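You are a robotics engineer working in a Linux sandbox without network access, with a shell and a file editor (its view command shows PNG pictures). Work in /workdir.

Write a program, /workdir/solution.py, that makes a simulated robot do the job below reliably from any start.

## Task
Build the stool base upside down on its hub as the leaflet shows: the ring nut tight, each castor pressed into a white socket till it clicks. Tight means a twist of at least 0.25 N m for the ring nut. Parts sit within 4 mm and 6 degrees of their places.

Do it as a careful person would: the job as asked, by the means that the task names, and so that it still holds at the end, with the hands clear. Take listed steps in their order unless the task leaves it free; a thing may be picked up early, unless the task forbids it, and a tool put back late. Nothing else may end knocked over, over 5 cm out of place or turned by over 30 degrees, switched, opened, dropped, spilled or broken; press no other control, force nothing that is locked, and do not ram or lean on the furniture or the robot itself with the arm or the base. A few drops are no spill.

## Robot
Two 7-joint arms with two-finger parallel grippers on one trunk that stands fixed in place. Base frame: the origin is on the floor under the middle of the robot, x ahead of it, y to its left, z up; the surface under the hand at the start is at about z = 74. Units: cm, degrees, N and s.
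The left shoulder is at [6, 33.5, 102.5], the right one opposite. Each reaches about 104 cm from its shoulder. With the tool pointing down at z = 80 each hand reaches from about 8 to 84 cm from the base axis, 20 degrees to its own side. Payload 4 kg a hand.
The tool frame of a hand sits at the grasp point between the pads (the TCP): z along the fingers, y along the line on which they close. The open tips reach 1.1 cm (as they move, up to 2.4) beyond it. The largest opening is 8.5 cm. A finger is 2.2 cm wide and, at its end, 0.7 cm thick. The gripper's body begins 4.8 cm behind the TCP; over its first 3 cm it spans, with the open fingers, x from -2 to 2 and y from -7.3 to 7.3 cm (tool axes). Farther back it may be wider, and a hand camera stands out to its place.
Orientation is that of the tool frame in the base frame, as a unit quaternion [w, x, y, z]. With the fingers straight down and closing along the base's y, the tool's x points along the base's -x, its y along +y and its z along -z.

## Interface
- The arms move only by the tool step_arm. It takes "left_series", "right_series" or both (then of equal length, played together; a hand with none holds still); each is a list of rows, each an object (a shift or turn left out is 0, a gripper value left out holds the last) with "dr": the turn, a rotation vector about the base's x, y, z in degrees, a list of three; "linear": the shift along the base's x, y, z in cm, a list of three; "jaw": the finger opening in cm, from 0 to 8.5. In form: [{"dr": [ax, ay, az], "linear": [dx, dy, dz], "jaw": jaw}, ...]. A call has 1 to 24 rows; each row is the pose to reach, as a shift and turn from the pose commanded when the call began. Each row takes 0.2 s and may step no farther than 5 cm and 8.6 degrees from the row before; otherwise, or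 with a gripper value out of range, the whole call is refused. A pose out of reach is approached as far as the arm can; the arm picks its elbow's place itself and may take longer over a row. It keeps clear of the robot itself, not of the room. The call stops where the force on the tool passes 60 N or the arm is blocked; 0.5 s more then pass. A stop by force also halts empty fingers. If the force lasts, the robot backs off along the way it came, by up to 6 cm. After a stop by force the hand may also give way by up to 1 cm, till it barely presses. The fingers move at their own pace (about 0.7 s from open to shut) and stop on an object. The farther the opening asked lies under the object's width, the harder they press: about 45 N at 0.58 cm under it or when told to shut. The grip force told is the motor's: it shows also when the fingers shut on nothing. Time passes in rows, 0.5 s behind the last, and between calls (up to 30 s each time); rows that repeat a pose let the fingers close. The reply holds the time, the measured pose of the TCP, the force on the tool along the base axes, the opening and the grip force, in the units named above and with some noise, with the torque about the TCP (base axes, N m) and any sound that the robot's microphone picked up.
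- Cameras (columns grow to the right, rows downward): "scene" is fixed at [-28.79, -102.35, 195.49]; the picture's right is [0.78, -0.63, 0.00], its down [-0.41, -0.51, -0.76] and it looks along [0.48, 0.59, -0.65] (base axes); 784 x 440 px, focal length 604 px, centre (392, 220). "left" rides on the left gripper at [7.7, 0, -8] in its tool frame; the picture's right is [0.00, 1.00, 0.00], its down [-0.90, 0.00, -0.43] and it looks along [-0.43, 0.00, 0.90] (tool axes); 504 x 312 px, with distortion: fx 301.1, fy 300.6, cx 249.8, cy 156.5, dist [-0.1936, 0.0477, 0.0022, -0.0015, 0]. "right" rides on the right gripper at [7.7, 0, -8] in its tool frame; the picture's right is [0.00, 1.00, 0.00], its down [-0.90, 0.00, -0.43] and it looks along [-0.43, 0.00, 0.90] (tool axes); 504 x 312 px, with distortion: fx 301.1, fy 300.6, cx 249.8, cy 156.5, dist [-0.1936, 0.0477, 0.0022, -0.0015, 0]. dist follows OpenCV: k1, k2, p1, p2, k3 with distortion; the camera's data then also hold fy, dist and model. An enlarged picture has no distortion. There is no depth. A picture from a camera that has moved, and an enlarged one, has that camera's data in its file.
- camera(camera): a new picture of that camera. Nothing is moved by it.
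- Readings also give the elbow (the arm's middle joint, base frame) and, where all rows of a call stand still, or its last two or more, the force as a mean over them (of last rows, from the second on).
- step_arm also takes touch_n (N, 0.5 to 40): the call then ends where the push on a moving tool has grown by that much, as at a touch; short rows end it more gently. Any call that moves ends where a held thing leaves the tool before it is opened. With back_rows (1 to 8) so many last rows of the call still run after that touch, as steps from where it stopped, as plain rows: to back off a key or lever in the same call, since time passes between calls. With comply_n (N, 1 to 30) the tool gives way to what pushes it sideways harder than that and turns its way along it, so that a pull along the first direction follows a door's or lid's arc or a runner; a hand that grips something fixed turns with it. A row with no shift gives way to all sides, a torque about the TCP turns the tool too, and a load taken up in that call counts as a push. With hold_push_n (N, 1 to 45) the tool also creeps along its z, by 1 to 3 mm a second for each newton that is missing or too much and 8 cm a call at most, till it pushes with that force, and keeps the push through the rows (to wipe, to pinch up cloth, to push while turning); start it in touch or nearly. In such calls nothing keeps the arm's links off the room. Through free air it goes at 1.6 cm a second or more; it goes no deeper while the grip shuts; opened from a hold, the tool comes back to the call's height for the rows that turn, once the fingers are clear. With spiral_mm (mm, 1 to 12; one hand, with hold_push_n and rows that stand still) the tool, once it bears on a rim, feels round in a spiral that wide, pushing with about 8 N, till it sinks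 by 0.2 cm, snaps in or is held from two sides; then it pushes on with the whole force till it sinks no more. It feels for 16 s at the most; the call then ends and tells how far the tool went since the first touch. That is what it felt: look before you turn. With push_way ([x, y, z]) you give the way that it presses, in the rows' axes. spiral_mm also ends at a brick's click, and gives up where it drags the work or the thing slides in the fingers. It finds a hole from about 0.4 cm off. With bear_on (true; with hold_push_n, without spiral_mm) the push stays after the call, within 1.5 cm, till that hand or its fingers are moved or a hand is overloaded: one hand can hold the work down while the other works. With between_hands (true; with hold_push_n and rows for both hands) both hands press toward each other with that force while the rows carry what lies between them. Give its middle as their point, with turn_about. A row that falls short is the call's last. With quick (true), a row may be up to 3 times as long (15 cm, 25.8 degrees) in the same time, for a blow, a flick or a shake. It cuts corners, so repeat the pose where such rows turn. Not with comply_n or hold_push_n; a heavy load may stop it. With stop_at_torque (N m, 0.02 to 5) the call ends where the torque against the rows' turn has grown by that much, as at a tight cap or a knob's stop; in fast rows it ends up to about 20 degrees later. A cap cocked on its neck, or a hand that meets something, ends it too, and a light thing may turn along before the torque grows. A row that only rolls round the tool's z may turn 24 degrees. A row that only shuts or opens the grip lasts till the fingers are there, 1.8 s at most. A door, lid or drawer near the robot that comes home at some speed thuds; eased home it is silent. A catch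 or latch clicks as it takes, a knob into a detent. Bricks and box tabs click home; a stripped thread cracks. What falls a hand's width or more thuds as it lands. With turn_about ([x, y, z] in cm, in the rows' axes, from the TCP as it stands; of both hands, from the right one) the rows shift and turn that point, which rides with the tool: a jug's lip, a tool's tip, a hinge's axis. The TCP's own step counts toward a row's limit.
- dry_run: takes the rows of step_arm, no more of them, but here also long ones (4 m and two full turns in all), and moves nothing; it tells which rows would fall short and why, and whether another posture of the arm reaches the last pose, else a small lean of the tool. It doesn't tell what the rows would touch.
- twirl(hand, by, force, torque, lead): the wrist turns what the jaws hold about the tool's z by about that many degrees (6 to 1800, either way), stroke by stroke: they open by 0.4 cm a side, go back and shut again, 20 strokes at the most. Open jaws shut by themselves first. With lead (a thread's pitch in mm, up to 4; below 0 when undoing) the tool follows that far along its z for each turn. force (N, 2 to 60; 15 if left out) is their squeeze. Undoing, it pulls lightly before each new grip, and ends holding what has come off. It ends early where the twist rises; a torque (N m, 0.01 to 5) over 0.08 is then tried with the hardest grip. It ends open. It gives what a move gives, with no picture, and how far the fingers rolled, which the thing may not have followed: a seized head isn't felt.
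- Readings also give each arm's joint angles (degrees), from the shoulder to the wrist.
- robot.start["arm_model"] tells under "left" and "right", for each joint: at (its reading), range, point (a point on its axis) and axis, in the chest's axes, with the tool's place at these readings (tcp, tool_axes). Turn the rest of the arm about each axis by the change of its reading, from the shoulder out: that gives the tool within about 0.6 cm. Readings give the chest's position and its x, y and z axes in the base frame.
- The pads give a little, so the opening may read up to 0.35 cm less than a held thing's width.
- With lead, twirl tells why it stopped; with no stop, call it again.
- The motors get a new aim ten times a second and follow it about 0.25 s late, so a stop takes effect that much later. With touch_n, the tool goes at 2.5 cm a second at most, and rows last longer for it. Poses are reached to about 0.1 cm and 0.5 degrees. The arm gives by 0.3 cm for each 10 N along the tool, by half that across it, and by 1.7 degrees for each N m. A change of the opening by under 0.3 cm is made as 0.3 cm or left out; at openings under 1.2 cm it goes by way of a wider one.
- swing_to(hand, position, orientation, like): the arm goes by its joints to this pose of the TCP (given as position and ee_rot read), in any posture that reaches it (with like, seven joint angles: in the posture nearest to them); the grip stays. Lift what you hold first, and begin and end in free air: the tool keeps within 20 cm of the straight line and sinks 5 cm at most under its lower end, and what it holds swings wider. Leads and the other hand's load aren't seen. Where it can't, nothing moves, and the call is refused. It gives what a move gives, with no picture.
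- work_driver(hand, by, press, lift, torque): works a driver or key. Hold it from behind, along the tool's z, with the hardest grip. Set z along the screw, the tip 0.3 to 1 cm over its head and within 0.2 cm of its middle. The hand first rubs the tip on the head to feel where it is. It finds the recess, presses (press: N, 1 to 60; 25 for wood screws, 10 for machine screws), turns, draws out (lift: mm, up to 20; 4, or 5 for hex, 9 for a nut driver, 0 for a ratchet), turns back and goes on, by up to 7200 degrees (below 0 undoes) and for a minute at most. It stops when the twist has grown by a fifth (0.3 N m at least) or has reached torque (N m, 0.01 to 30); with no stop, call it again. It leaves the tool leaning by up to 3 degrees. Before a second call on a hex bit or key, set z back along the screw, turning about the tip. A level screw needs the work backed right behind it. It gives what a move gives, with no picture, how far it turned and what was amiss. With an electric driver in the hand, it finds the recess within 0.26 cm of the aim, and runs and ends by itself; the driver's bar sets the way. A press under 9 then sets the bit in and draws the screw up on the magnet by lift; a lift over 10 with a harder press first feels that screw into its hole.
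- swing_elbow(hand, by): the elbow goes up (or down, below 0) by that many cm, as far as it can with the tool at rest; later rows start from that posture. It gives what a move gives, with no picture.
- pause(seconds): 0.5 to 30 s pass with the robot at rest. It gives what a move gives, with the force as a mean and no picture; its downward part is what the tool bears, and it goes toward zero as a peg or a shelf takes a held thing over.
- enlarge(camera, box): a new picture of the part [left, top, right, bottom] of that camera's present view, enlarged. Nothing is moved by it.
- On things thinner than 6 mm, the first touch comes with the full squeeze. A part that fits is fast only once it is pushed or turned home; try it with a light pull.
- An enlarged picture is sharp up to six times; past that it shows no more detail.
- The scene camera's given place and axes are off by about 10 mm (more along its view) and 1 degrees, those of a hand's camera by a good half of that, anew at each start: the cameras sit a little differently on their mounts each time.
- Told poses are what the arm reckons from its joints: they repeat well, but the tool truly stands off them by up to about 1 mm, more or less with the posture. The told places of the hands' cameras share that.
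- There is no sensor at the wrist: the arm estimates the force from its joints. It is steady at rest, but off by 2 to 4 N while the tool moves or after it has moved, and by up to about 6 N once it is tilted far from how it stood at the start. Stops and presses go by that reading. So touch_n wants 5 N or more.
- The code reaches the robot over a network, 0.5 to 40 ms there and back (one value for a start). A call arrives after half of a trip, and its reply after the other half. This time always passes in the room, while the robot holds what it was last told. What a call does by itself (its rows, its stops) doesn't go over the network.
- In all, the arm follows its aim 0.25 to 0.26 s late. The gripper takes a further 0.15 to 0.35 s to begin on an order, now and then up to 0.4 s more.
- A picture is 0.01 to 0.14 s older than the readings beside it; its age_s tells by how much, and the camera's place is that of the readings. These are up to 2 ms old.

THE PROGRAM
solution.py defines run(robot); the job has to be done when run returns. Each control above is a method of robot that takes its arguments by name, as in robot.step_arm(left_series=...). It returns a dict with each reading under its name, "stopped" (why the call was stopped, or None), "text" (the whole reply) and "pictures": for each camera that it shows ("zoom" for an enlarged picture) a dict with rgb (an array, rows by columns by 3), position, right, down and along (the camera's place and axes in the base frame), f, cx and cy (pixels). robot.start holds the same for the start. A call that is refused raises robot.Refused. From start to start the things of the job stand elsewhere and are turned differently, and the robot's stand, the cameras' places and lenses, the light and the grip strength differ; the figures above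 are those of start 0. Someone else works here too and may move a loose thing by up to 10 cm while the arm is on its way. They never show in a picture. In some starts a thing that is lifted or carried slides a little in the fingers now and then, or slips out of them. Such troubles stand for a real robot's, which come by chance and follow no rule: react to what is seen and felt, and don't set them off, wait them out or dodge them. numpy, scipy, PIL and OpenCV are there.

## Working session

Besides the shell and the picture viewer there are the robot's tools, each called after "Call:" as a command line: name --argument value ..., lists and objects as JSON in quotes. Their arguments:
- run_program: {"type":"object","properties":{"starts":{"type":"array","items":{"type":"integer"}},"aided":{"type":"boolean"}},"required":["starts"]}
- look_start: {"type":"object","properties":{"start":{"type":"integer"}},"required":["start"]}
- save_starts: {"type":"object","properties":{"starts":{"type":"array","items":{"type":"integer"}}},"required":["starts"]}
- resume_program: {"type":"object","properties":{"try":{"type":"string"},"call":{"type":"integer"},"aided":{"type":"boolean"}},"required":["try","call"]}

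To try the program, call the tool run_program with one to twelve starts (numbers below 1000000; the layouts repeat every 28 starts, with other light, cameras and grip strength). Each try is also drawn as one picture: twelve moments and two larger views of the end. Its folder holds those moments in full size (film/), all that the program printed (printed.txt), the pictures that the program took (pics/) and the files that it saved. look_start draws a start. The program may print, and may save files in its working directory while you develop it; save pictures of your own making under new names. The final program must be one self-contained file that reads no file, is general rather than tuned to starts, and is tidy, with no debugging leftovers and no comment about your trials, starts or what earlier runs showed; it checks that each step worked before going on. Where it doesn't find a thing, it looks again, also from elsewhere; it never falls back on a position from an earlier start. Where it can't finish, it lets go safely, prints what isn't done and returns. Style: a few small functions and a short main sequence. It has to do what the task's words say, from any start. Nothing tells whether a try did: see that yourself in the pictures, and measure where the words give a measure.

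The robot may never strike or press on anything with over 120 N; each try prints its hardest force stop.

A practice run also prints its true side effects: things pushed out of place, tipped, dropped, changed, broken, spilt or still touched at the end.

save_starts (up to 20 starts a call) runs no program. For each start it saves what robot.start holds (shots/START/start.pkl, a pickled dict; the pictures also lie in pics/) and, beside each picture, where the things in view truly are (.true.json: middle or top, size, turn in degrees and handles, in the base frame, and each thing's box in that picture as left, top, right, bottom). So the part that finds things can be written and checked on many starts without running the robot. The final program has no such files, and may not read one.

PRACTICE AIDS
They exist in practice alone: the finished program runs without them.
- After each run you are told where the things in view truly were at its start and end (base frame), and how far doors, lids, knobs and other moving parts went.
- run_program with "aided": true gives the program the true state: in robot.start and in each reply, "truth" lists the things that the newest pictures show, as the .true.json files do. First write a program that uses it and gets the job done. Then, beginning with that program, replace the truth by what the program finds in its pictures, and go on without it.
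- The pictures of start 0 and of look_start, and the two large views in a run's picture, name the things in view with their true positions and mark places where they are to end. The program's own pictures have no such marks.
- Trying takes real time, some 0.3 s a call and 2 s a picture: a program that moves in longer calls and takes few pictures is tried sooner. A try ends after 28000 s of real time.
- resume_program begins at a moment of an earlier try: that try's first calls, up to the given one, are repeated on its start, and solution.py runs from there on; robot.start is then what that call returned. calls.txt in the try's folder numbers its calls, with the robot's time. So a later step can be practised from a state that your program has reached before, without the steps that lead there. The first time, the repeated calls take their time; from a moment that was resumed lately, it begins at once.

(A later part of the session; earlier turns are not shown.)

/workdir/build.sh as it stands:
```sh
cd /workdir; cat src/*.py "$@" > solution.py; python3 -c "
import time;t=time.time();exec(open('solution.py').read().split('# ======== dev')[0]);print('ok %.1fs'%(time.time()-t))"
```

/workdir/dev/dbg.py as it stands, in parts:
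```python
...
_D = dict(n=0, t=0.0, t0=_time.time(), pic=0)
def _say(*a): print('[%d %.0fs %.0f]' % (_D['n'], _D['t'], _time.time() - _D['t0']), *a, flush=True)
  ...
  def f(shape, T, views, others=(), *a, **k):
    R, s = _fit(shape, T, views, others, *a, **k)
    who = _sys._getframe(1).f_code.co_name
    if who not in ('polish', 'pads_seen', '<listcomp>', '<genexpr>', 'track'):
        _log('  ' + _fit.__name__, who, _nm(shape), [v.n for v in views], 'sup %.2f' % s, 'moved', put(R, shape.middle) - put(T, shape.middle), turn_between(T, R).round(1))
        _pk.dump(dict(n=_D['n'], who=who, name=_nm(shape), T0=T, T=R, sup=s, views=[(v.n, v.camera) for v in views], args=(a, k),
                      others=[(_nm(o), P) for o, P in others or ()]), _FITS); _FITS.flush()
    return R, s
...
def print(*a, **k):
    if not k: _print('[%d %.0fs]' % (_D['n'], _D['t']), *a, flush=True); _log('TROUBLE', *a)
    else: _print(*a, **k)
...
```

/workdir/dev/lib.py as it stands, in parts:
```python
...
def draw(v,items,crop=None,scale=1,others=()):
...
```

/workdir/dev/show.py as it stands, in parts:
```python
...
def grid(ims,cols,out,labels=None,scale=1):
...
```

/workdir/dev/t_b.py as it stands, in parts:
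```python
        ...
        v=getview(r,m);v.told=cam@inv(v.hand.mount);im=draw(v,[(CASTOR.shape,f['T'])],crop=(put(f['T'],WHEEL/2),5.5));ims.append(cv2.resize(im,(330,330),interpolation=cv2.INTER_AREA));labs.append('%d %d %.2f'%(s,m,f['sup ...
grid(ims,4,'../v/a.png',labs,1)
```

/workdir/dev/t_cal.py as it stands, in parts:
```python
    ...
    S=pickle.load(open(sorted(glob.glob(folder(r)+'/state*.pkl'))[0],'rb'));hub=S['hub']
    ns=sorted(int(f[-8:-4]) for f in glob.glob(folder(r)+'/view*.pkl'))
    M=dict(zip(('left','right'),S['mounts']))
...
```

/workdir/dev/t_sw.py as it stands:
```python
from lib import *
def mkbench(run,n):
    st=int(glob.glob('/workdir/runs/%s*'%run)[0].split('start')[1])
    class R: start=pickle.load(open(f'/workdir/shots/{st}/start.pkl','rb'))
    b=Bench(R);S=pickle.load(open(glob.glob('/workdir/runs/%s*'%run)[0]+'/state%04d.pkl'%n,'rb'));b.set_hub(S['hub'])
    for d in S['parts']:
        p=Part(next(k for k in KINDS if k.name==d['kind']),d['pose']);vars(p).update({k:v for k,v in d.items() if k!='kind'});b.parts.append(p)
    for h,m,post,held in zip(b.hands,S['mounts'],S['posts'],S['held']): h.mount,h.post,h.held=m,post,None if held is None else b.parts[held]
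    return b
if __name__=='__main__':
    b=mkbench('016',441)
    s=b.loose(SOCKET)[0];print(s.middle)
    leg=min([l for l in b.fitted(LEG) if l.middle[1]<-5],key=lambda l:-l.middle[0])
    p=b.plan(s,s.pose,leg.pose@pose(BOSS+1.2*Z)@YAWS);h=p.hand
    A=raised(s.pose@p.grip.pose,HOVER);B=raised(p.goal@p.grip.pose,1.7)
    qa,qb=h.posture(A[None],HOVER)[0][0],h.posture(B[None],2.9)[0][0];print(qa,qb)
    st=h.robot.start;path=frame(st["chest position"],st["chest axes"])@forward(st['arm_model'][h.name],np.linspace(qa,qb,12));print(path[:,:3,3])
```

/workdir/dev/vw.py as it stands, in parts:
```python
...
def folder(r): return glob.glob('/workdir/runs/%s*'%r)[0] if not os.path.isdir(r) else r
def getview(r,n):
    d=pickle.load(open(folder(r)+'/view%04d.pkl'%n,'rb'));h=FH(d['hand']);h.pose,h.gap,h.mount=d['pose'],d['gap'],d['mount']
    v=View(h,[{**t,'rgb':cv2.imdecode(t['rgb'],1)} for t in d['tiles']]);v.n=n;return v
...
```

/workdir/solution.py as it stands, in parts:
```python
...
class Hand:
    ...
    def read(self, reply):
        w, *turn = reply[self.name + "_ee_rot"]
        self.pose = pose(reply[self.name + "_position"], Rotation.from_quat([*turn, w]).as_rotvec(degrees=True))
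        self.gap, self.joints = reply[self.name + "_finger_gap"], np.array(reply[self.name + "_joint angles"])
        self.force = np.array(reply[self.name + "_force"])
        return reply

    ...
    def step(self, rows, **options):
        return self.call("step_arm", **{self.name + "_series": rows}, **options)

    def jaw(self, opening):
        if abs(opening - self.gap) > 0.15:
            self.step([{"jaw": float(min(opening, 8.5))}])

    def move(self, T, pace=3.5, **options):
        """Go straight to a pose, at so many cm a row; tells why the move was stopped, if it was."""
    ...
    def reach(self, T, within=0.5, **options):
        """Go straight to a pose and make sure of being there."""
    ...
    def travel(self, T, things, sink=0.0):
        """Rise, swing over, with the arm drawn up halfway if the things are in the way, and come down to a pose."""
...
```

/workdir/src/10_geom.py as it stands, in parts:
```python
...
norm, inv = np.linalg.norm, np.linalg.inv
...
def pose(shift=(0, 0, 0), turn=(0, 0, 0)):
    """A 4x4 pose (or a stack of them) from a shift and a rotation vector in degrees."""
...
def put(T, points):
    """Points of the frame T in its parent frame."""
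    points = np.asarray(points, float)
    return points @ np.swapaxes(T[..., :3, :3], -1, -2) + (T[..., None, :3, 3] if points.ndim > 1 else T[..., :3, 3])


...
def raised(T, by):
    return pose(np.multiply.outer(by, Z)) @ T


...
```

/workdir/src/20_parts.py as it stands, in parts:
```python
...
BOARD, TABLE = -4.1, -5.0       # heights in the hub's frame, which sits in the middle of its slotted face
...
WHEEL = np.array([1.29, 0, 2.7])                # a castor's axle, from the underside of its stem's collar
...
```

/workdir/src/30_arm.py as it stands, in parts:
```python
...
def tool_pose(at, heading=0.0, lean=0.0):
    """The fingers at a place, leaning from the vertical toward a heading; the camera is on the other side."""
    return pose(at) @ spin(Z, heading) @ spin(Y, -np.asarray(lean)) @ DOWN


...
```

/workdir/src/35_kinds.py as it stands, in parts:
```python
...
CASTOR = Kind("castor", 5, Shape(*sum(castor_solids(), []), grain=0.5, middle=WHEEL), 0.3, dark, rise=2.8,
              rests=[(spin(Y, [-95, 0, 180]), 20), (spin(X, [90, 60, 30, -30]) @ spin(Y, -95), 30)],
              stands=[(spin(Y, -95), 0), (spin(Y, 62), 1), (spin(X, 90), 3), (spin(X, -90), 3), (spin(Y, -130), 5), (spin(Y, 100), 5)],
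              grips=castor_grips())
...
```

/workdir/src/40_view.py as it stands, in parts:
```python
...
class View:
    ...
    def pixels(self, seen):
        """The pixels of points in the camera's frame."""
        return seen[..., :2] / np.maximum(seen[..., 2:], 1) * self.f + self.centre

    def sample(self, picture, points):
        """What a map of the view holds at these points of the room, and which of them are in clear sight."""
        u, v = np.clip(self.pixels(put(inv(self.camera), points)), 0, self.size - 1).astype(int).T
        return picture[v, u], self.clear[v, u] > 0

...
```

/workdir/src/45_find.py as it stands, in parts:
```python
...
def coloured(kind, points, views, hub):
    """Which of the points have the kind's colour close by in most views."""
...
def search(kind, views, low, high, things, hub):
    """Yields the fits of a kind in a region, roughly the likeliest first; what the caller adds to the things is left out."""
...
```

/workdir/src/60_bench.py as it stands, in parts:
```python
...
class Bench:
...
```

View /workdir/v/a.png

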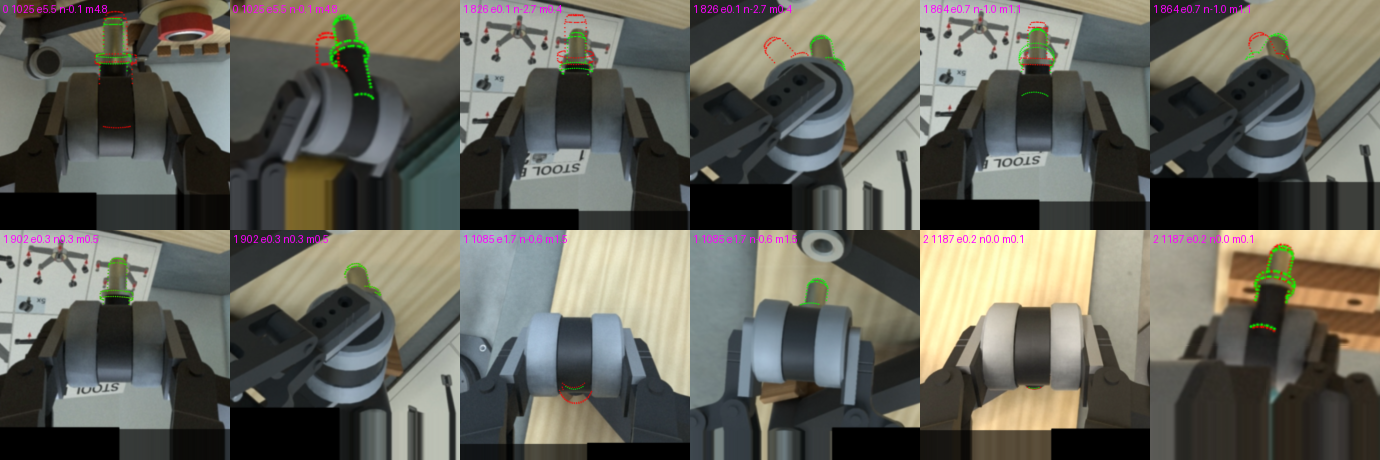

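View /workdir/v/b.png

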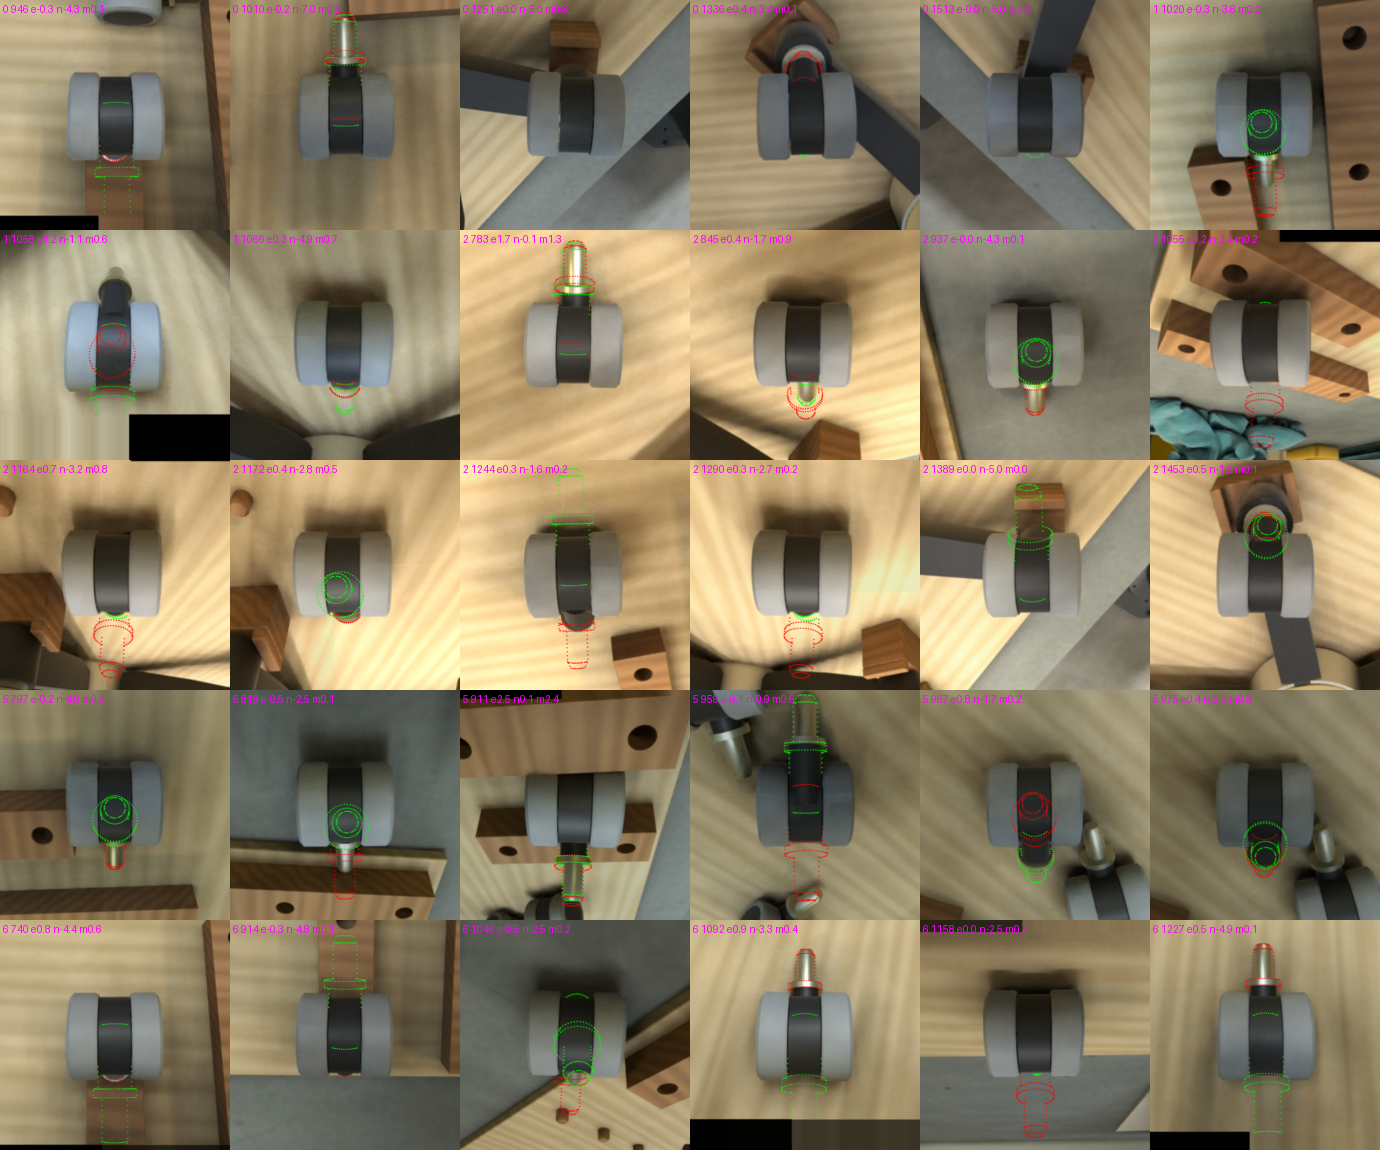

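```bash
cd /workdir
cat > dev/x1.py <<'E'

def _run(robot):
    b = Bench(robot); h = b.hands[0]; o = b.hands[1]
    o.travel(tool_pose((38, -48, 112), 0, 10), [])
    h.jaw(0)
    T = tool_pose((82, -9, 74.9), -25, 50); T = raised(T, 2.45 * np.cos(np.radians(50)) + 0.8)
    h.travel(raised(T, 2), [])
    def touch():
        h.reach(raised(T, 0.7), 0.15); h.move(raised(T, -1), 0.2, touch_n=6); _say('touch', h.pose[:3, 3], h.force)
    def go(name, zs, **k):
        t = _D['t']; r = h.step([{'linear': [0, 0, -float(z)]} for z in zs], **k)
        _say(name, h.pose[:3, 3], h.force, '%.2f' % (r['time_s'] - t), str(r['stopped'])[:70], [l for l in r['text'].split('\n') if 'stops so' in l])
    touch(); go('2.5', [1, 2, 2.5, 2.5, 2.5]); go('back', [-2.5])
    touch(); go('ramp.25', np.arange(1, 25) * .25)
    touch(); go('ramp.5', np.arange(1, 13) * .5)
    touch(); go('ramp1', np.arange(1, 7) * 1.)
    touch(); go('ramp.5 t35', np.arange(1, 13) * .5, touch_n=35)
    touch(); go('ramp.5 t28', np.arange(1, 13) * .5, touch_n=28)
    touch(); go('2.5', [1, 2, 2.5, 2.5]); go('+2 and back', [2, 0])
    touch(); go('2.5', [1, 2, 2.5, 2.5]); go('+3 and back', [3, 0])
    touch(); go('2.5', [1, 2, 2.5, 2.5]); go('+3 hold', [3, 3, 0])
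    touch(); go('2.5', [1, 2, 2.5, 2.5]); go('+5 back', [5, 0])
    touch(); go('2.5', [1, 2, 2.5, 2.5]); go('+5 hold', [5, 5, 0])
    touch(); go('hold45', [0] * 20, hold_push_n=45, push_way=[0, 0, -1])
    h.move(raised(h.pose, 6))
E
bash build.sh dev/dbg.py dev/x1.py
```

```text
ok 3.7s
```

Call:
run_program --starts '[2]' --aided true

```text
start 2: the program ran to its end; ended at 23 s after 6 calls; force stops 0; side effects: star hub is still touched; picture: runs/022_start2/film.png
truly, at the start (base frame, cm): stool leg middle [50.6, 30.2, 76.8], turned 86.0 degrees; white socket middle [59.8, -34.9, 76.1], turned -95.0 degrees; stool leg middle [56.3, 34.8, 77.8], turned 90.0 degrees; white socket middle [63.7, -34.8, 76.1], turned -73.0 degrees; stool leg middle [62.4, 34.8, 77.8], turned 90.0 degrees; white socket middle [82.2, -34.6, 76.1], turned 33.0 degrees; stool leg middle [68.5, 34.8, 77.8], turned 90.0 degrees; white socket middle [47.9, -45.6, 75.2], turned -170.0 degrees; stool leg middle [83.0, 29.7, 76.8], turned 120.0 degrees; white socket middle [72.4, -48.9, 75.2], turned 168.0 degrees; clamp plate middle [50.3, -19.0, 75.4], turned -83.0 degrees; stool castor middle [61.1, -12.5, 76.9], turned -32.0 degrees; stool castor middle [53.1, -34.8, 77.8], turned 126.0 degrees; stool castor middle [58.1, -48.1, 76.0], turned -3.0 degrees; stool castor middle [65.6, -29.2, 76.9], turned 108.0 degrees; stool castor middle [77.7, -47.7, 76.0], turned 71.0 degrees
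truly, at the end (base frame, cm): stool leg middle [50.6, 30.2, 76.8], turned 86.0 degrees; white socket middle [59.8, -34.9, 76.1], turned -95.0 degrees; stool leg middle [56.3, 34.8, 77.8], turned 90.0 degrees; white socket middle [63.7, -34.8, 76.1], turned -73.0 degrees; stool leg middle [62.4, 34.8, 77.8], turned 90.0 degrees; white socket middle [82.2, -34.6, 76.1], turned 33.0 degrees; stool leg middle [68.5, 34.8, 77.8], turned 90.0 degrees; white socket middle [47.9, -45.6, 75.2], turned -170.0 degrees; stool leg middle [83.0, 29.7, 76.8], turned 120.0 degrees; white socket middle [72.4, -48.9, 75.2], turned 168.0 degrees; clamp plate middle [50.3, -19.0, 75.4], turned -83.0 degrees; stool castor middle [61.1, -12.5, 76.9], turned -32.0 degrees; stool castor middle [53.1, -34.8, 77.8], turned 126.0 degrees; stool castor middle [58.1, -48.1, 76.0], turned -3.0 degrees; stool castor middle [65.6, -29.2, 76.9], turned 108.0 degrees; stool castor middle [77.7, -47.7, 76.0], turned 71.0 degrees
[6 23s] run:1578 _run:1593 touch:1589 reach:917 Trouble('the left hand was stopped: stopped in row 1 (left hand): the arm was blocked (hand on something outside); the commanded pose is now the measured one')
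[6 23s 26] end [0, 0, 0, 0, 0]
```

```bash
cd /workdir; python3 - <<'E'
s=open('dev/x1.py').read()
s=s.replace("h = b.hands[0]; o = b.hands[1]","h = b.hands[1]; o = b.hands[0]").replace("(38, -48, 112)","(38, 48, 112)")
s=s.replace("T = tool_pose((82, -9, 74.9), -25, 50); T = raised(T, 2.45 * np.cos(np.radians(50)) + 0.8)","T = tool_pose((86.3, 2, 78.15), 180 + 35, -48) @ pose((0, 0, -1.6)); T = raised(T, 1.3)")
open('dev/x1.py','w').write(s)
E
bash build.sh dev/dbg.py dev/x1.py
```

```text
ok 3.6s
```

Call:
run_program --starts '[2]' --aided true

```text
start 2: the program ran to its end; ended at 74 s after 37 calls; force stops 0; side effects: none; picture: runs/023_start2/film.png
truly, at the start (base frame, cm): stool leg middle [50.6, 30.2, 76.8], turned 86.0 degrees; white socket middle [59.8, -34.9, 76.1], turned -95.0 degrees; stool leg middle [56.3, 34.8, 77.8], turned 90.0 degrees; white socket middle [63.7, -34.8, 76.1], turned -73.0 degrees; stool leg middle [62.4, 34.8, 77.8], turned 90.0 degrees; white socket middle [82.2, -34.6, 76.1], turned 33.0 degrees; stool leg middle [68.5, 34.8, 77.8], turned 90.0 degrees; white socket middle [47.9, -45.6, 75.2], turned -170.0 degrees; stool leg middle [83.0, 29.7, 76.8], turned 120.0 degrees; white socket middle [72.4, -48.9, 75.2], turned 168.0 degrees; clamp plate middle [50.3, -19.0, 75.4], turned -83.0 degrees; stool castor middle [61.1, -12.5, 76.9], turned -32.0 degrees; stool castor middle [53.1, -34.8, 77.8], turned 126.0 degrees; stool castor middle [58.1, -48.1, 76.0], turned -3.0 degrees; stool castor middle [65.6, -29.2, 76.9], turned 108.0 degrees; stool castor middle [77.7, -47.7, 76.0], turned 71.0 degrees
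truly, at the end (base frame, cm): stool leg middle [50.6, 30.2, 76.8], turned 86.0 degrees; white socket middle [59.9, -34.9, 76.1], turned -95.0 degrees; stool leg middle [56.3, 34.8, 77.8], turned 90.0 degrees; white socket middle [63.7, -34.8, 76.1], turned -73.0 degrees; stool leg middle [62.4, 34.8, 77.8], turned 90.0 degrees; white socket middle [82.2, -34.6, 76.1], turned 33.0 degrees; stool leg middle [68.5, 34.8, 77.8], turned 90.0 degrees; white socket middle [47.9, -45.6, 75.2], turned -170.0 degrees; stool leg middle [83.0, 29.7, 76.8], turned 120.0 degrees; white socket middle [72.4, -48.9, 75.2], turned 168.0 degrees; clamp plate middle [50.3, -19.0, 75.4], turned -83.0 degrees; stool castor middle [61.1, -12.5, 76.9], turned -32.0 degrees; stool castor middle [53.1, -34.8, 77.8], turned 126.0 degrees; stool castor middle [58.1, -48.1, 76.0], turned -3.0 degrees; stool castor middle [65.6, -29.2, 76.9], turned 108.0 degrees; stool castor middle [77.7, -47.7, 76.0], turned 71.0 degrees
[6 27s 29] touch [85.32  1.34 80.52] [-1.4 -1.8  2.9]
[7 28s 31] 2.5 [85.5   1.43 80.48] [-10.8  -6.   23.2] 1.50 None []
[8 29s 33] back [85.34  1.39 80.51] [-1.3 -1.2  2.2] 0.70 None []
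[11 32s 38] touch [85.37  1.28 80.52] [-1.3 -2.7  1.6]
[12 38s 49] ramp.25 [86.3   1.61 80.45] [-3.4 -2.7  3.1] 5.90 stopped in row 24 (right hand): the arm was blocked; the commanded pos ['stops so far: 1']
[15 42s 55] touch [85.38  1.27 80.5 ] [-2.3 -0.8  0.7]
[16 46s 67] ramp.5 [86.3   1.56 80.45] [-3.8 -2.2  5.3] 3.40 stopped in row 12 (right hand): the arm was blocked; the commanded pos ['stops so far: 2']
[19 49s 73] touch [85.33  1.37 80.52] [-2.2 -0.9  1.4]
[20 52s 77] ramp1 [86.25  1.65 80.44] [-2.6 -0.2  1.7] 2.30 stopped in row 6 (right hand): the arm was blocked; the commanded pose ['stops so far: 3']
[23 56s 84] touch [85.34  1.36 80.52] [-2.5 -2.1  1.2]
[24 59s 88] ramp.5 t35 [85.4   1.36 80.49] [-3.  -1.3  2. ] 2.10 stopped in row 8 (right hand): the force on the tool changed by as muc ['stops so far: 3']
[27 63s 94] touch [85.4   1.37 80.55] [-1.9 -1.7  1. ]
[28 65s 99] ramp.5 t28 [85.44  1.34 80.54] [-2.4 -3.3  2.6] 1.80 stopped in row 7 (right hand): the force on the tool changed by as muc ['stops so far: 3']
[31 69s 106] touch [85.38  1.28 80.52] [-0.1 -1.7  1.9]
[32 70s 108] 2.5 [85.52  1.37 80.49] [-11.2  -5.   22.2] 1.30 None ['stops so far: 3']
[33 71s 110] +2 and back [85.82  1.45 80.47] [-8.  -3.1 21.6] 0.90 None ['stops so far: 3']
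[37 74s] run:1578 _run:1600 touch:1589 reach:918 Trouble('the right hand fell short')
[37 74s 115] end [0, 0, 0, 0, 0]
```

```bash
cd /workdir
cd dev; cat > t_a.py <<'E'
from vw import *
from t_sw import mkbench
r='021_start1';b=mkbench(r,106);M={h.name:h.mount for h in b.hands}
ns=sorted(int(f[-8:-4]) for f in glob.glob(folder(r)+'/view*.pkl'));ns=[n for n in ns if n<=106][-8:]
vs=[getview(r,n) for n in ns];ims=[];P=np.array([45.5,-35.7,76.0])
for v in vs:
    v.hand.mount=M[v.hand.name];px=v.pixels(put(inv(v.camera),P));print(v.n,px/v.size,v.sample(v.image,P[None])[1],coloured(CASTOR,P[None],[v],b.hub))
    if (abs(px/v.size-.5)<.55).all(): ims.append(cv2.resize(draw(v,[],(P,9)),(330,330)))
grid(ims,4,'../v/a.png',None,1)
things=b.things();t=time.time()
for T,s in islice(search(CASTOR,vs,b.hub[:3,3]+(-25,-62,0),b.hub[:3,3]+(24,55,TABLE+2.8),things,b.hub),10): print(put(T,WHEEL),'%.2f'%s,int(time.time()-t))
E
python3 t_a.py
```

```text
63 [0.37 0.  ] [False] [False]
69 [0.22 0.56] [ True] [ True]
75 [0.54 0.88] [ True] [ True]
81 [0.82 0.89] [False] [False]
88 [-0.25  0.76] [False] [False]
94 [ -4.35 -57.64] [False] [False]
100 [1.51 0.88] [False] [False]
106 [1.22 0.88] [False] [False]
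[84.32 30.15 77.3 ] 0.00 13
[67.47 11.97 80.03] 0.01 14
[88.78 30.67 76.41] 0.34 14
[88.72 21.23 76.2 ] 0.29 17
[88.52 28.95 78.57] 0.28 18
[88.43 26.74 77.16] 0.30 18
[84.71 27.91 75.69] 0.00 21
[88.45 28.63 77.3 ] 0.30 21
[84.92 20.81 76.95] 0.36 22
[91.48 32.01 76.73] 0.39 23
```

View /workdir/v/a.png

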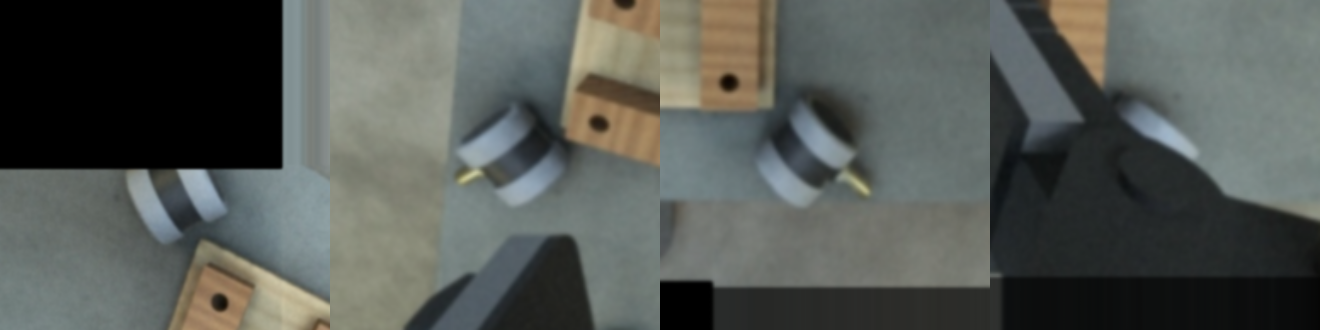

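```bash
cd /workdir; wc -l src/*.py dev/dbg.py; cat src/10_geom.py src/20_parts.py
```

```text
  203 src/10_geom.py
  121 src/20_parts.py
   42 src/30_arm.py
   96 src/35_kinds.py
  248 src/40_view.py
  153 src/45_find.py
  146 src/50_hand.py
  341 src/60_bench.py
  145 src/70_job.py
   85 dev/dbg.py
 1580 total
from collections import namedtuple
from functools import cached_property, lru_cache
from heapq import heappop, heappush
from itertools import islice, product

import cv2
import numpy as np
from scipy.optimize import least_squares
from scipy.spatial import ConvexHull
from scipy.spatial.transform import Rotation

# ---------------------------------------------------------------- poses

X, Y, Z = np.eye(3)
norm, inv = np.linalg.norm, np.linalg.inv
random = np.random.default_rng(0)


def unit(v):
    return v / np.maximum(norm(v, axis=-1, keepdims=True), 1e-9)


def pose(shift=(0, 0, 0), turn=(0, 0, 0)):
    """A 4x4 pose (or a stack of them) from a shift and a rotation vector in degrees."""
    shift, turn = np.broadcast_arrays(np.array(shift, float), np.array(turn, float))
    T = np.zeros(shift.shape[:-1] + (4, 4))
    T[..., :3, :3] = Rotation.from_rotvec(np.radians(turn).reshape(-1, 3)).as_matrix().reshape(shift.shape + (3,))
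    T[..., :3, 3], T[..., 3, 3] = shift, 1
    return T


def frame(origin, axes):
    return pose(origin, Rotation.from_matrix(np.transpose(axes)).as_rotvec(degrees=True))


def spin(axis, degrees):
    return pose(turn=np.multiply.outer(degrees, axis))


def put(T, points):
    """Points of the frame T in its parent frame."""
    points = np.asarray(points, float)
    return points @ np.swapaxes(T[..., :3, :3], -1, -2) + (T[..., None, :3, 3] if points.ndim > 1 else T[..., :3, 3])


def turn_between(A, B):
    """The rotation vector, in degrees about the base axes, that turns pose A as pose B is turned."""
    return np.degrees(Rotation.from_matrix(B[:3, :3] @ A[:3, :3].T).as_rotvec())


def angle(u, v):
    return np.degrees(np.arccos(np.clip(np.sum(unit(u) * unit(v), -1), -1, 1)))


def raised(T, by):
    return pose(np.multiply.outer(by, Z)) @ T


def turned_about(T, point, turn):
    return pose(point) @ pose(turn=turn) @ pose(-np.asarray(point)) @ T


# ---------------------------------------------------------------- solids

SIGHTS = np.array([(np.sqrt(1 - z * z) * np.cos(2.39996 * k), np.sqrt(1 - z * z) * np.sin(2.39996 * k), z)
                   for k, z in enumerate(np.linspace(-0.995, 0.995, 160))])      # directions spread evenly all round


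def flat_distance(*outlines, pad=3.0, cell=0.02):
    """The signed distance to a flat region, as a function of its two coordinates."""
    corners = np.vstack(outlines)
    low = corners.min(0) - pad
    size = ((corners.max(0) + pad - low) / cell).astype(int)
    inside = np.zeros(size[::-1], np.uint8)
    for outline in outlines:
        cv2.fillPoly(inside, [np.round((outline - low) / cell * 16).astype(np.int32)], 1, shift=4)
    table = (cv2.distanceTransform(1 - inside, cv2.DIST_L2, 5) - cv2.distanceTransform(inside, cv2.DIST_L2, 5)) * cell

    def distance(u, v):
        i, j = (u - low[0]) / cell + 0.5, (v - low[1]) / cell + 0.5
        ci, cj = np.clip(i, 0, size[0] - 1), np.clip(j, 0, size[1] - 1)
        return table[cj.astype(int), ci.astype(int)] + np.maximum(abs(i - ci), abs(j - cj)) * cell
    return distance


def edge_rows(a, b, n1, n2, spacing=0.2):
    """Samples of the edges a-b: place, direction, the normals of both faces, and length."""
    a, b, n1, n2 = (v.reshape(-1, 3) for v in np.broadcast_arrays(a, b, n1, n2))
    length = norm(b - a, axis=1)
    count = np.ceil(length / spacing - 0.017).astype(int)
    i = np.repeat(np.arange(len(a)), count)
    part = (np.arange(len(i)) - np.repeat(np.cumsum(count) - count, count) + 0.5) / count[i]
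    return np.c_[a[i] + (b - a)[i] * part[:, None], unit(b - a)[i], n1[i], n2[i], length[i] / count[i]]


def lathe(profile, sides=48):
    """A closed (radius, height) profile, anticlockwise, turned about z."""
    profile = np.array(profile, float)
    flat = flat_distance(profile, profile * [-1, 1])
    a = np.arange(sides) * 2 * np.pi / sides
    step = unit(np.roll(profile, -1, 0) - profile)

    def ring(r, z, a):
        return np.stack(np.broadcast_arrays(r[:, None] * np.cos(a), r[:, None] * np.sin(a), z[:, None]), -1)
    V, N = ring(*profile.T, a), ring(step[:, 1], -step[:, 0], a + np.pi / sides)
    wall = (abs(step[:, 1]) > 0.05) & (profile[:, 0] + np.roll(profile[:, 0], -1) > 0)
    edges = np.vstack([edge_rows(V, np.roll(V, -1, 1), N, np.roll(N, 1, 0)),
                       edge_rows(V[wall], np.roll(V, -1, 0)[wall], N[wall], np.roll(N, 1, 1)[wall])])
    return lambda p: flat(np.hypot(p[..., 0], p[..., 1]), p[..., 2]), edges


def prism(outline, low, high, bore=0.0):
    """An anticlockwise outline drawn out along z, with a round bore if one is given."""
    outline = np.array(outline, float)
    flat = flat_distance(outline)
    A, B = (np.c_[outline, np.full(len(outline), z)] for z in (low, high))
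    N = unit(np.cross(np.roll(A, -1, 0) - A, Z))
    edges = np.vstack([edge_rows(A, np.roll(A, -1, 0), N, -Z), edge_rows(B, np.roll(B, -1, 0), N, Z),
                       edge_rows(A, B, N, np.roll(N, 1, 0))])

    def distance(p):
        d = np.maximum(flat(p[..., 0], p[..., 1]), np.maximum(low - p[..., 2], p[..., 2] - high))
        return np.maximum(d, bore - np.hypot(p[..., 0], p[..., 1])) if bore else d
    return distance, edges


def hull(corners):
    corners = np.array(corners, float)
    h = ConvexHull(corners)
    face, k = np.nonzero(h.neighbors > np.arange(len(h.neighbors))[:, None])
    n1, n2 = h.equations[face, :3], h.equations[h.neighbors[face, k], :3]
    bent = angle(n1, n2) > 2
    a, b = corners[h.simplices[face, (k + 1) % 3]], corners[h.simplices[face, (k + 2) % 3]]
    planes = np.unique(h.equations.round(4), axis=0)
    return lambda p: (p @ planes[:, :3].T + planes[:, 3]).max(-1), edge_rows(a[bent], b[bent], n1[bent], n2[bent])


def box(xs, ys, zs):
    return hull([(x, y, z) for x in xs for y in ys for z in zs])


def placed(solid, T):
    distance, e = solid
    back, R = inv(T), T[:3, :3].T
    return lambda p: distance(put(back, p)), np.c_[put(T, e[:, :3]), e[:, 3:6] @ R, e[:, 6:9] @ R, e[:, 9:12] @ R, e[:, 12]]


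class Shape:
    """A union of solids, with samples of its edges and faces."""

    def __init__(self, *solids, grain=0.35, middle=None):
        self.solids, self.grain = [distance for distance, _ in solids], grain
        edges = np.vstack([edges for _, edges in solids])
        at, n1, n2 = edges[:, :3], edges[:, 6:9], edges[:, 9:12]
        bare = [self.distance(at + 0.08 * a - 0.05 * unit(b - a * np.sum(a * b, 1)[:, None])) > 0.01
                for a, b in ((n1, n2), (n2, n1))]
        self.edges = edges[bare[0] & bare[1]]
        self.sharp = angle(self.edges[:, 6:9], self.edges[:, 9:12]) > 25
        self.low, self.high = edges[:, :3].min(0), edges[:, :3].max(0)
        self.middle = (self.low + self.high) / 2 if middle is None else middle
        self.radius = norm(edges[:, :3] - self.middle, axis=1).max()

    def distance(self, points):
        return np.min([distance(points) for distance in self.solids], axis=0)

    @cached_property
    def corners(self):
        """The outermost points in many directions."""
        return self.edges[np.unique((self.edges[:, :3] @ SIGHTS[::3].T).argmax(0)), :3]

    @cached_property
    def skin(self):
        """Points all over the surface."""
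        count = int(np.clip(np.prod(self.high - self.low + 1) / self.grain ** 3 * 3, 6000, 60000))
        p = random.uniform(self.low - 0.5, self.high + 0.5, (count, 3))
        for _ in range(3):
            normal = unit(np.stack([self.distance(p + d) - self.distance(p - d) for d in 0.06 * np.eye(3)], 1))
            p = p - normal * self.distance(p)[:, None]
        p = np.vstack([self.corners, p[abs(self.distance(p)) < 0.03]])
        return p[np.unique(np.round(p / self.grain), axis=0, return_index=True)[1]]

    def hides(self, points, eye, margin=-0.06):
        """Which of the points this shape hides from the eye (all in its own frame)."""
        way = unit(eye - points)
        with np.errstate(divide="ignore", invalid="ignore"):
            t = np.stack([(self.low - points) / way, (self.high - points) / way])
        near, far = np.maximum(t.min(0).max(1), 0.15), t.max(0).min(1)
        hidden = near < far
        steps = near[hidden, None] + (far - near)[hidden, None] * np.linspace(0, 1, 24) ** 1.3
        hidden[hidden] = self.distance(points[hidden, None] + way[hidden, None] * steps[..., None]).min(1) < margin
        return hidden

    def outline(self, eye, spacing):
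        """Indices of evenly spaced samples of the edges and contours that the eye sees."""
        e = self.edges
        sight = unit(eye - e[:, :3])
        a, b = np.sum(sight * e[:, 6:9], 1), np.sum(sight * e[:, 9:12], 1)
        i = np.flatnonzero((a * b < 0) | (self.sharp & (a > 0) & (b > 0)))
        run = np.cumsum(e[i, 12] * norm(np.cross(e[i, 3:6], sight[i]), axis=1)) // spacing
        i = i[np.diff(run, prepend=-1) > 0]
        return i[~self.hides(e[i, :3], eye)]


# ---------------------------------------------------------------- the kit, its jig and the gripper

BOARD, TABLE = -4.1, -5.0       # heights in the hub's frame, which sits in the middle of its slotted face
TENON, BOSS = 3.04, np.array([16.0, 0, 2.43])   # radius of a seated leg's tip; the mouth of its bore, in its frame
SURFACE = 74.0                  # about how high the table is
PLAY = 1.3                      # how much wider than a part the fingers open
WHEEL = np.array([1.29, 0, 2.7])                # a castor's axle, from the underside of its stem's collar


def disc(radius, low, high, bore=0.0):
    return lathe([(bore, low), (radius, low), (radius, high), (bore, high)])


def hub_shape():
    arc = np.radians(np.linspace(6.7, 65.3, 11))
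    slot = [(4.06, -0.61), (4.06, -1.07), (3.02, -1.07), (3.02, 1.07), (4.06, 1.07), (4.06, 0.61)]
    fifth = np.pad(np.vstack([slot, 5.2 * np.c_[np.cos(arc), np.sin(arc)]]), ((0, 0), (0, 1)))
    distance, edges = prism(put(spin(Z, 72 * np.arange(5)), fifth).reshape(-1, 3)[:, :2], BOARD, 0)
    return Shape((distance, edges[edges[:, 2] > -3.2]),
                 lathe([(1.86, -0.2), (2.29, -0.2), (2.29, 2.86), (2.05, 3.1), (1.86, 3.1)]))


def leg_shape():
    def section(x, half, top, low):
        rim = ((half, top), (half, (top + 2 * low) / 3), (0.68 * half, low + 0.1), (0, low))
        return [(x, side * y, z) for side in (-1, 1) for y, z in rim]
    head = [(x, side * y, z) for side in (-1, 1) for x, y, z in
            ((0, 1.03, 0), (1, 1.03, 0), (0, 1.03, -3.1), (1, 1.03, -3.1), (0.1, 0.9, -3.36), (0.9, 0.9, -3.36))]
    knee = section(4.85, 1.5, 0.255, -3.22)
    boss = lathe([(0, -3.18), (1.3, -3.18), (1.545, -2.88), (1.545, 0), (0.93, 0), (0.83, -0.1), (0.83, -2.2), (0, -2.2)])
    return Shape(hull(head), box((0.9, 2.35), (-0.58, 0.58), (-3.36, 0)), hull(section(2.25, 1.5, 0, -3.36) + knee),
                 hull(knee + section(15.1, 1.08, 2.24, -0.54)), placed(boss, pose(BOSS)), grain=0.6)


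def nut_shape():
    a = np.radians(np.arange(0, 360, 5))
    r = 3.0 + 0.12 * np.cos(6 * a) - 0.03 * np.cos(12 * a)
    return Shape(prism(np.c_[r * np.cos(a), r * np.sin(a)], -0.9, 0.9, 2.34), disc(2.6, -0.9, 0.9, 2.34), grain=0.5)


def castor_solids():
    """The wheels, and the neck and stem."""
    axle = pose(WHEEL, (90, 0, 0))
    tyre = lathe([(1.55, 0.71), (2.0, 0.71), (2.0, 1.93), (1.83, 2.1), (1.55, 2.1)])
    stem = lathe([(0, -1.9), (0.37, -1.9), (0.52, -1.6), (0.52, 0), (0.9, 0), (0.9, 0.32), (0, 0.32)])
    return ([placed(tyre, axle), placed(tyre, axle @ spin(X, 180)), placed(disc(1.56, -2.13, 2.13), axle), placed(disc(1.8, -0.8, 0.8), axle)],
            [disc(0.71, 0.3, 2.9), stem])


def plate_shape():
    return Shape(lathe([(2.33, 0), (5, 0), (5, 0.25), (2.83, 0.25), (2.83, 1.12), (2.33, 1.12)], 64), grain=0.6)


def socket_shape():
    return Shape(lathe([(0.54, -1.99), (0.69, -1.99), (0.8, -1.82), (0.8, 0), (1.15, 0), (1.15, 0.41), (0.7, 0.41), (0.54, 0.25)]), grain=0.3)


WHEELS, STEM = (Shape(*solids) for solids in castor_solids())
HUB, SEATS = hub_shape(), spin(Z, 72 * np.arange(5)) @ pose(TENON * X)
RAIL_HOLES = np.array([(x, y, BOARD) for y, xs in ((-42.5, (-17.2, -10, -2.8)), (-35.2, (-17.2, -10))) for x in xs])


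def jig():
    """The table and the fixed things on it, as (shape, pose in the hub's frame)."""
    ground = Shape(box((-19.5, 22.2), (-44.7, 45), (-2, 0)), box((-25, 45), (-100, 80), (-5, TABLE - BOARD)))
    cradle = Shape(box((-1.6, 1.6), (-2.6, 2.6), (0, 3.25)), box((-1.6, 1.6), (1.9, 2.6), (0, 3.95)),
                   box((-1.6, 1.6), (-2.6, -1.9), (0, 3.95)))
    block, peg = Shape(box((-1.8, 1.8), (-1.5, 1.5), (0, 2.7))), Shape(disc(0.42, 0, 1))
    bush = Shape(prism([(-1.3, -1.5), (1.3, -1.5), (1.3, 1.5), (-1.3, 1.5)], 0, 2.1, 0.7))
    bar = Shape(box((1.2, 6), (-1.5, 1.5), (0, 2.1)))
    return [(ground, pose(BOARD * Z)), *((bush, T) for T in pose(RAIL_HOLES)), *((bar, T) for T in pose(RAIL_HOLES[[0, 1, 3]])),
            *((cradle, spin(Z, 72 * k) @ pose((19, 0, BOARD))) for k in range(5)),
            *((block, pose((6.1 * k - 17.25, 40, BOARD))) for k in range(5)),
            *((peg, pose((5.7, 4.3 * k - 42.7, BOARD))) for k in range(5))]


def surroundings():
    """Where the leaflet's stand and the laundry are beyond the board, in the hub's frame: the hands keep out of there."""
    leaflet = hull([(x, y, z) for y in (-34, 38) for x, z in ((23.2, TABLE), (45, TABLE), (31, 23), (45, 23))])
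    laundry = hull([(x, y, z) for x in (-22, 22) for y, z in ((-60.5, TABLE), (-61, TABLE + 2), (-66, 5), (-100, 5), (-100, TABLE))])
    return [(Shape(leaflet), pose()), (Shape(laundry), pose()), (Shape(box((26, 45), (-100, -47), (TABLE, 3))), pose())]


JIG, SURROUNDINGS = jig(), surroundings()


def tip_reach(gap):
    """How far the finger tips stand beyond the TCP at this opening."""
    return np.sqrt(5.7 ** 2 - (gap / 2 - 0.5) ** 2) - 3.25


def finger_corners(gap):
    """The corners of the convex pieces of both fingers, in the tool's frame."""
    y, tip = gap / 2, tip_reach(gap)
    elbow_y, elbow_z = 6.3 + 0.12 * gap, -6.6 - 0.25 * gap
    pad = [(x * w, y + d, tip - z) for x in (-1, 1) for d in (0, 0.66) for w, z in ((0.75, 0), (1, 0.11), (1.1, 0.36), (1.1, 3.75))]
    back = [(x, y + d, tip + z) for x in (-0.75, 0.75) for d, z in ((0.6, -0.65), (1.15, -0.65), (1.3, -1.1), (1.3, -4), (0.6, -4))]
    knuckle = [(x, y + d, tip + z) for x in (-1.5, 1.5) for d, z in ((0.1, -3.9), (1.5, -3.9), (3.1, -4.7), (3.1, -5.6), (0.1, -5.6))]
    links = [(x, *yz) for x in (-1.95, 1.95) for yz in
             ((y + 0.1, tip - 5.6), (y + 3.1, tip - 5.3), (elbow_y, elbow_z), (elbow_y - 1, elbow_z - 0.8), (0.5, -8))]
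    return [np.array(piece) * (1, side, 1) for side in (-1, 1) for piece in (pad, back, knuckle, links)]


@lru_cache(None)
def fingers(gap):
    return Shape(*map(hull, finger_corners(gap)), grain=0.55)


def hand_points(gap):
    """Points all over the gripper, its camera and the wrist, in the tool's frame."""
    points = fingers(round(gap, 1)).skin
    return np.vstack([points[(points[:, 2] > -3.5) | (np.arange(len(points)) % 3 == 0)], WRIST.skin])


WRIST = Shape(box((-1.5, 1.5), (-4.2, 4.2), (-10.5, -4.8)), disc(3.8, -20, -10.4), disc(4.8, -35.5, -20),
              box((-5.5, -3.1), (-1.7, 1.7), (-12, -8.4)), box((3.7, 7.8), (-4.6, 4.6), (-16.5, -14)),
              hull([(x, y, z) for y in (-1.7, 1.7) for x, z in ((6.4, -9.6), (8.9, -8.5), (9.9, -10.7), (7.7, -11.8), (3.7, -12.4))]),
              grain=1.5)
ELBOW_ROOM = Shape(box((-10, 15), (-13, 13), (-45, 7)))     # what one hand leaves free round the other
```

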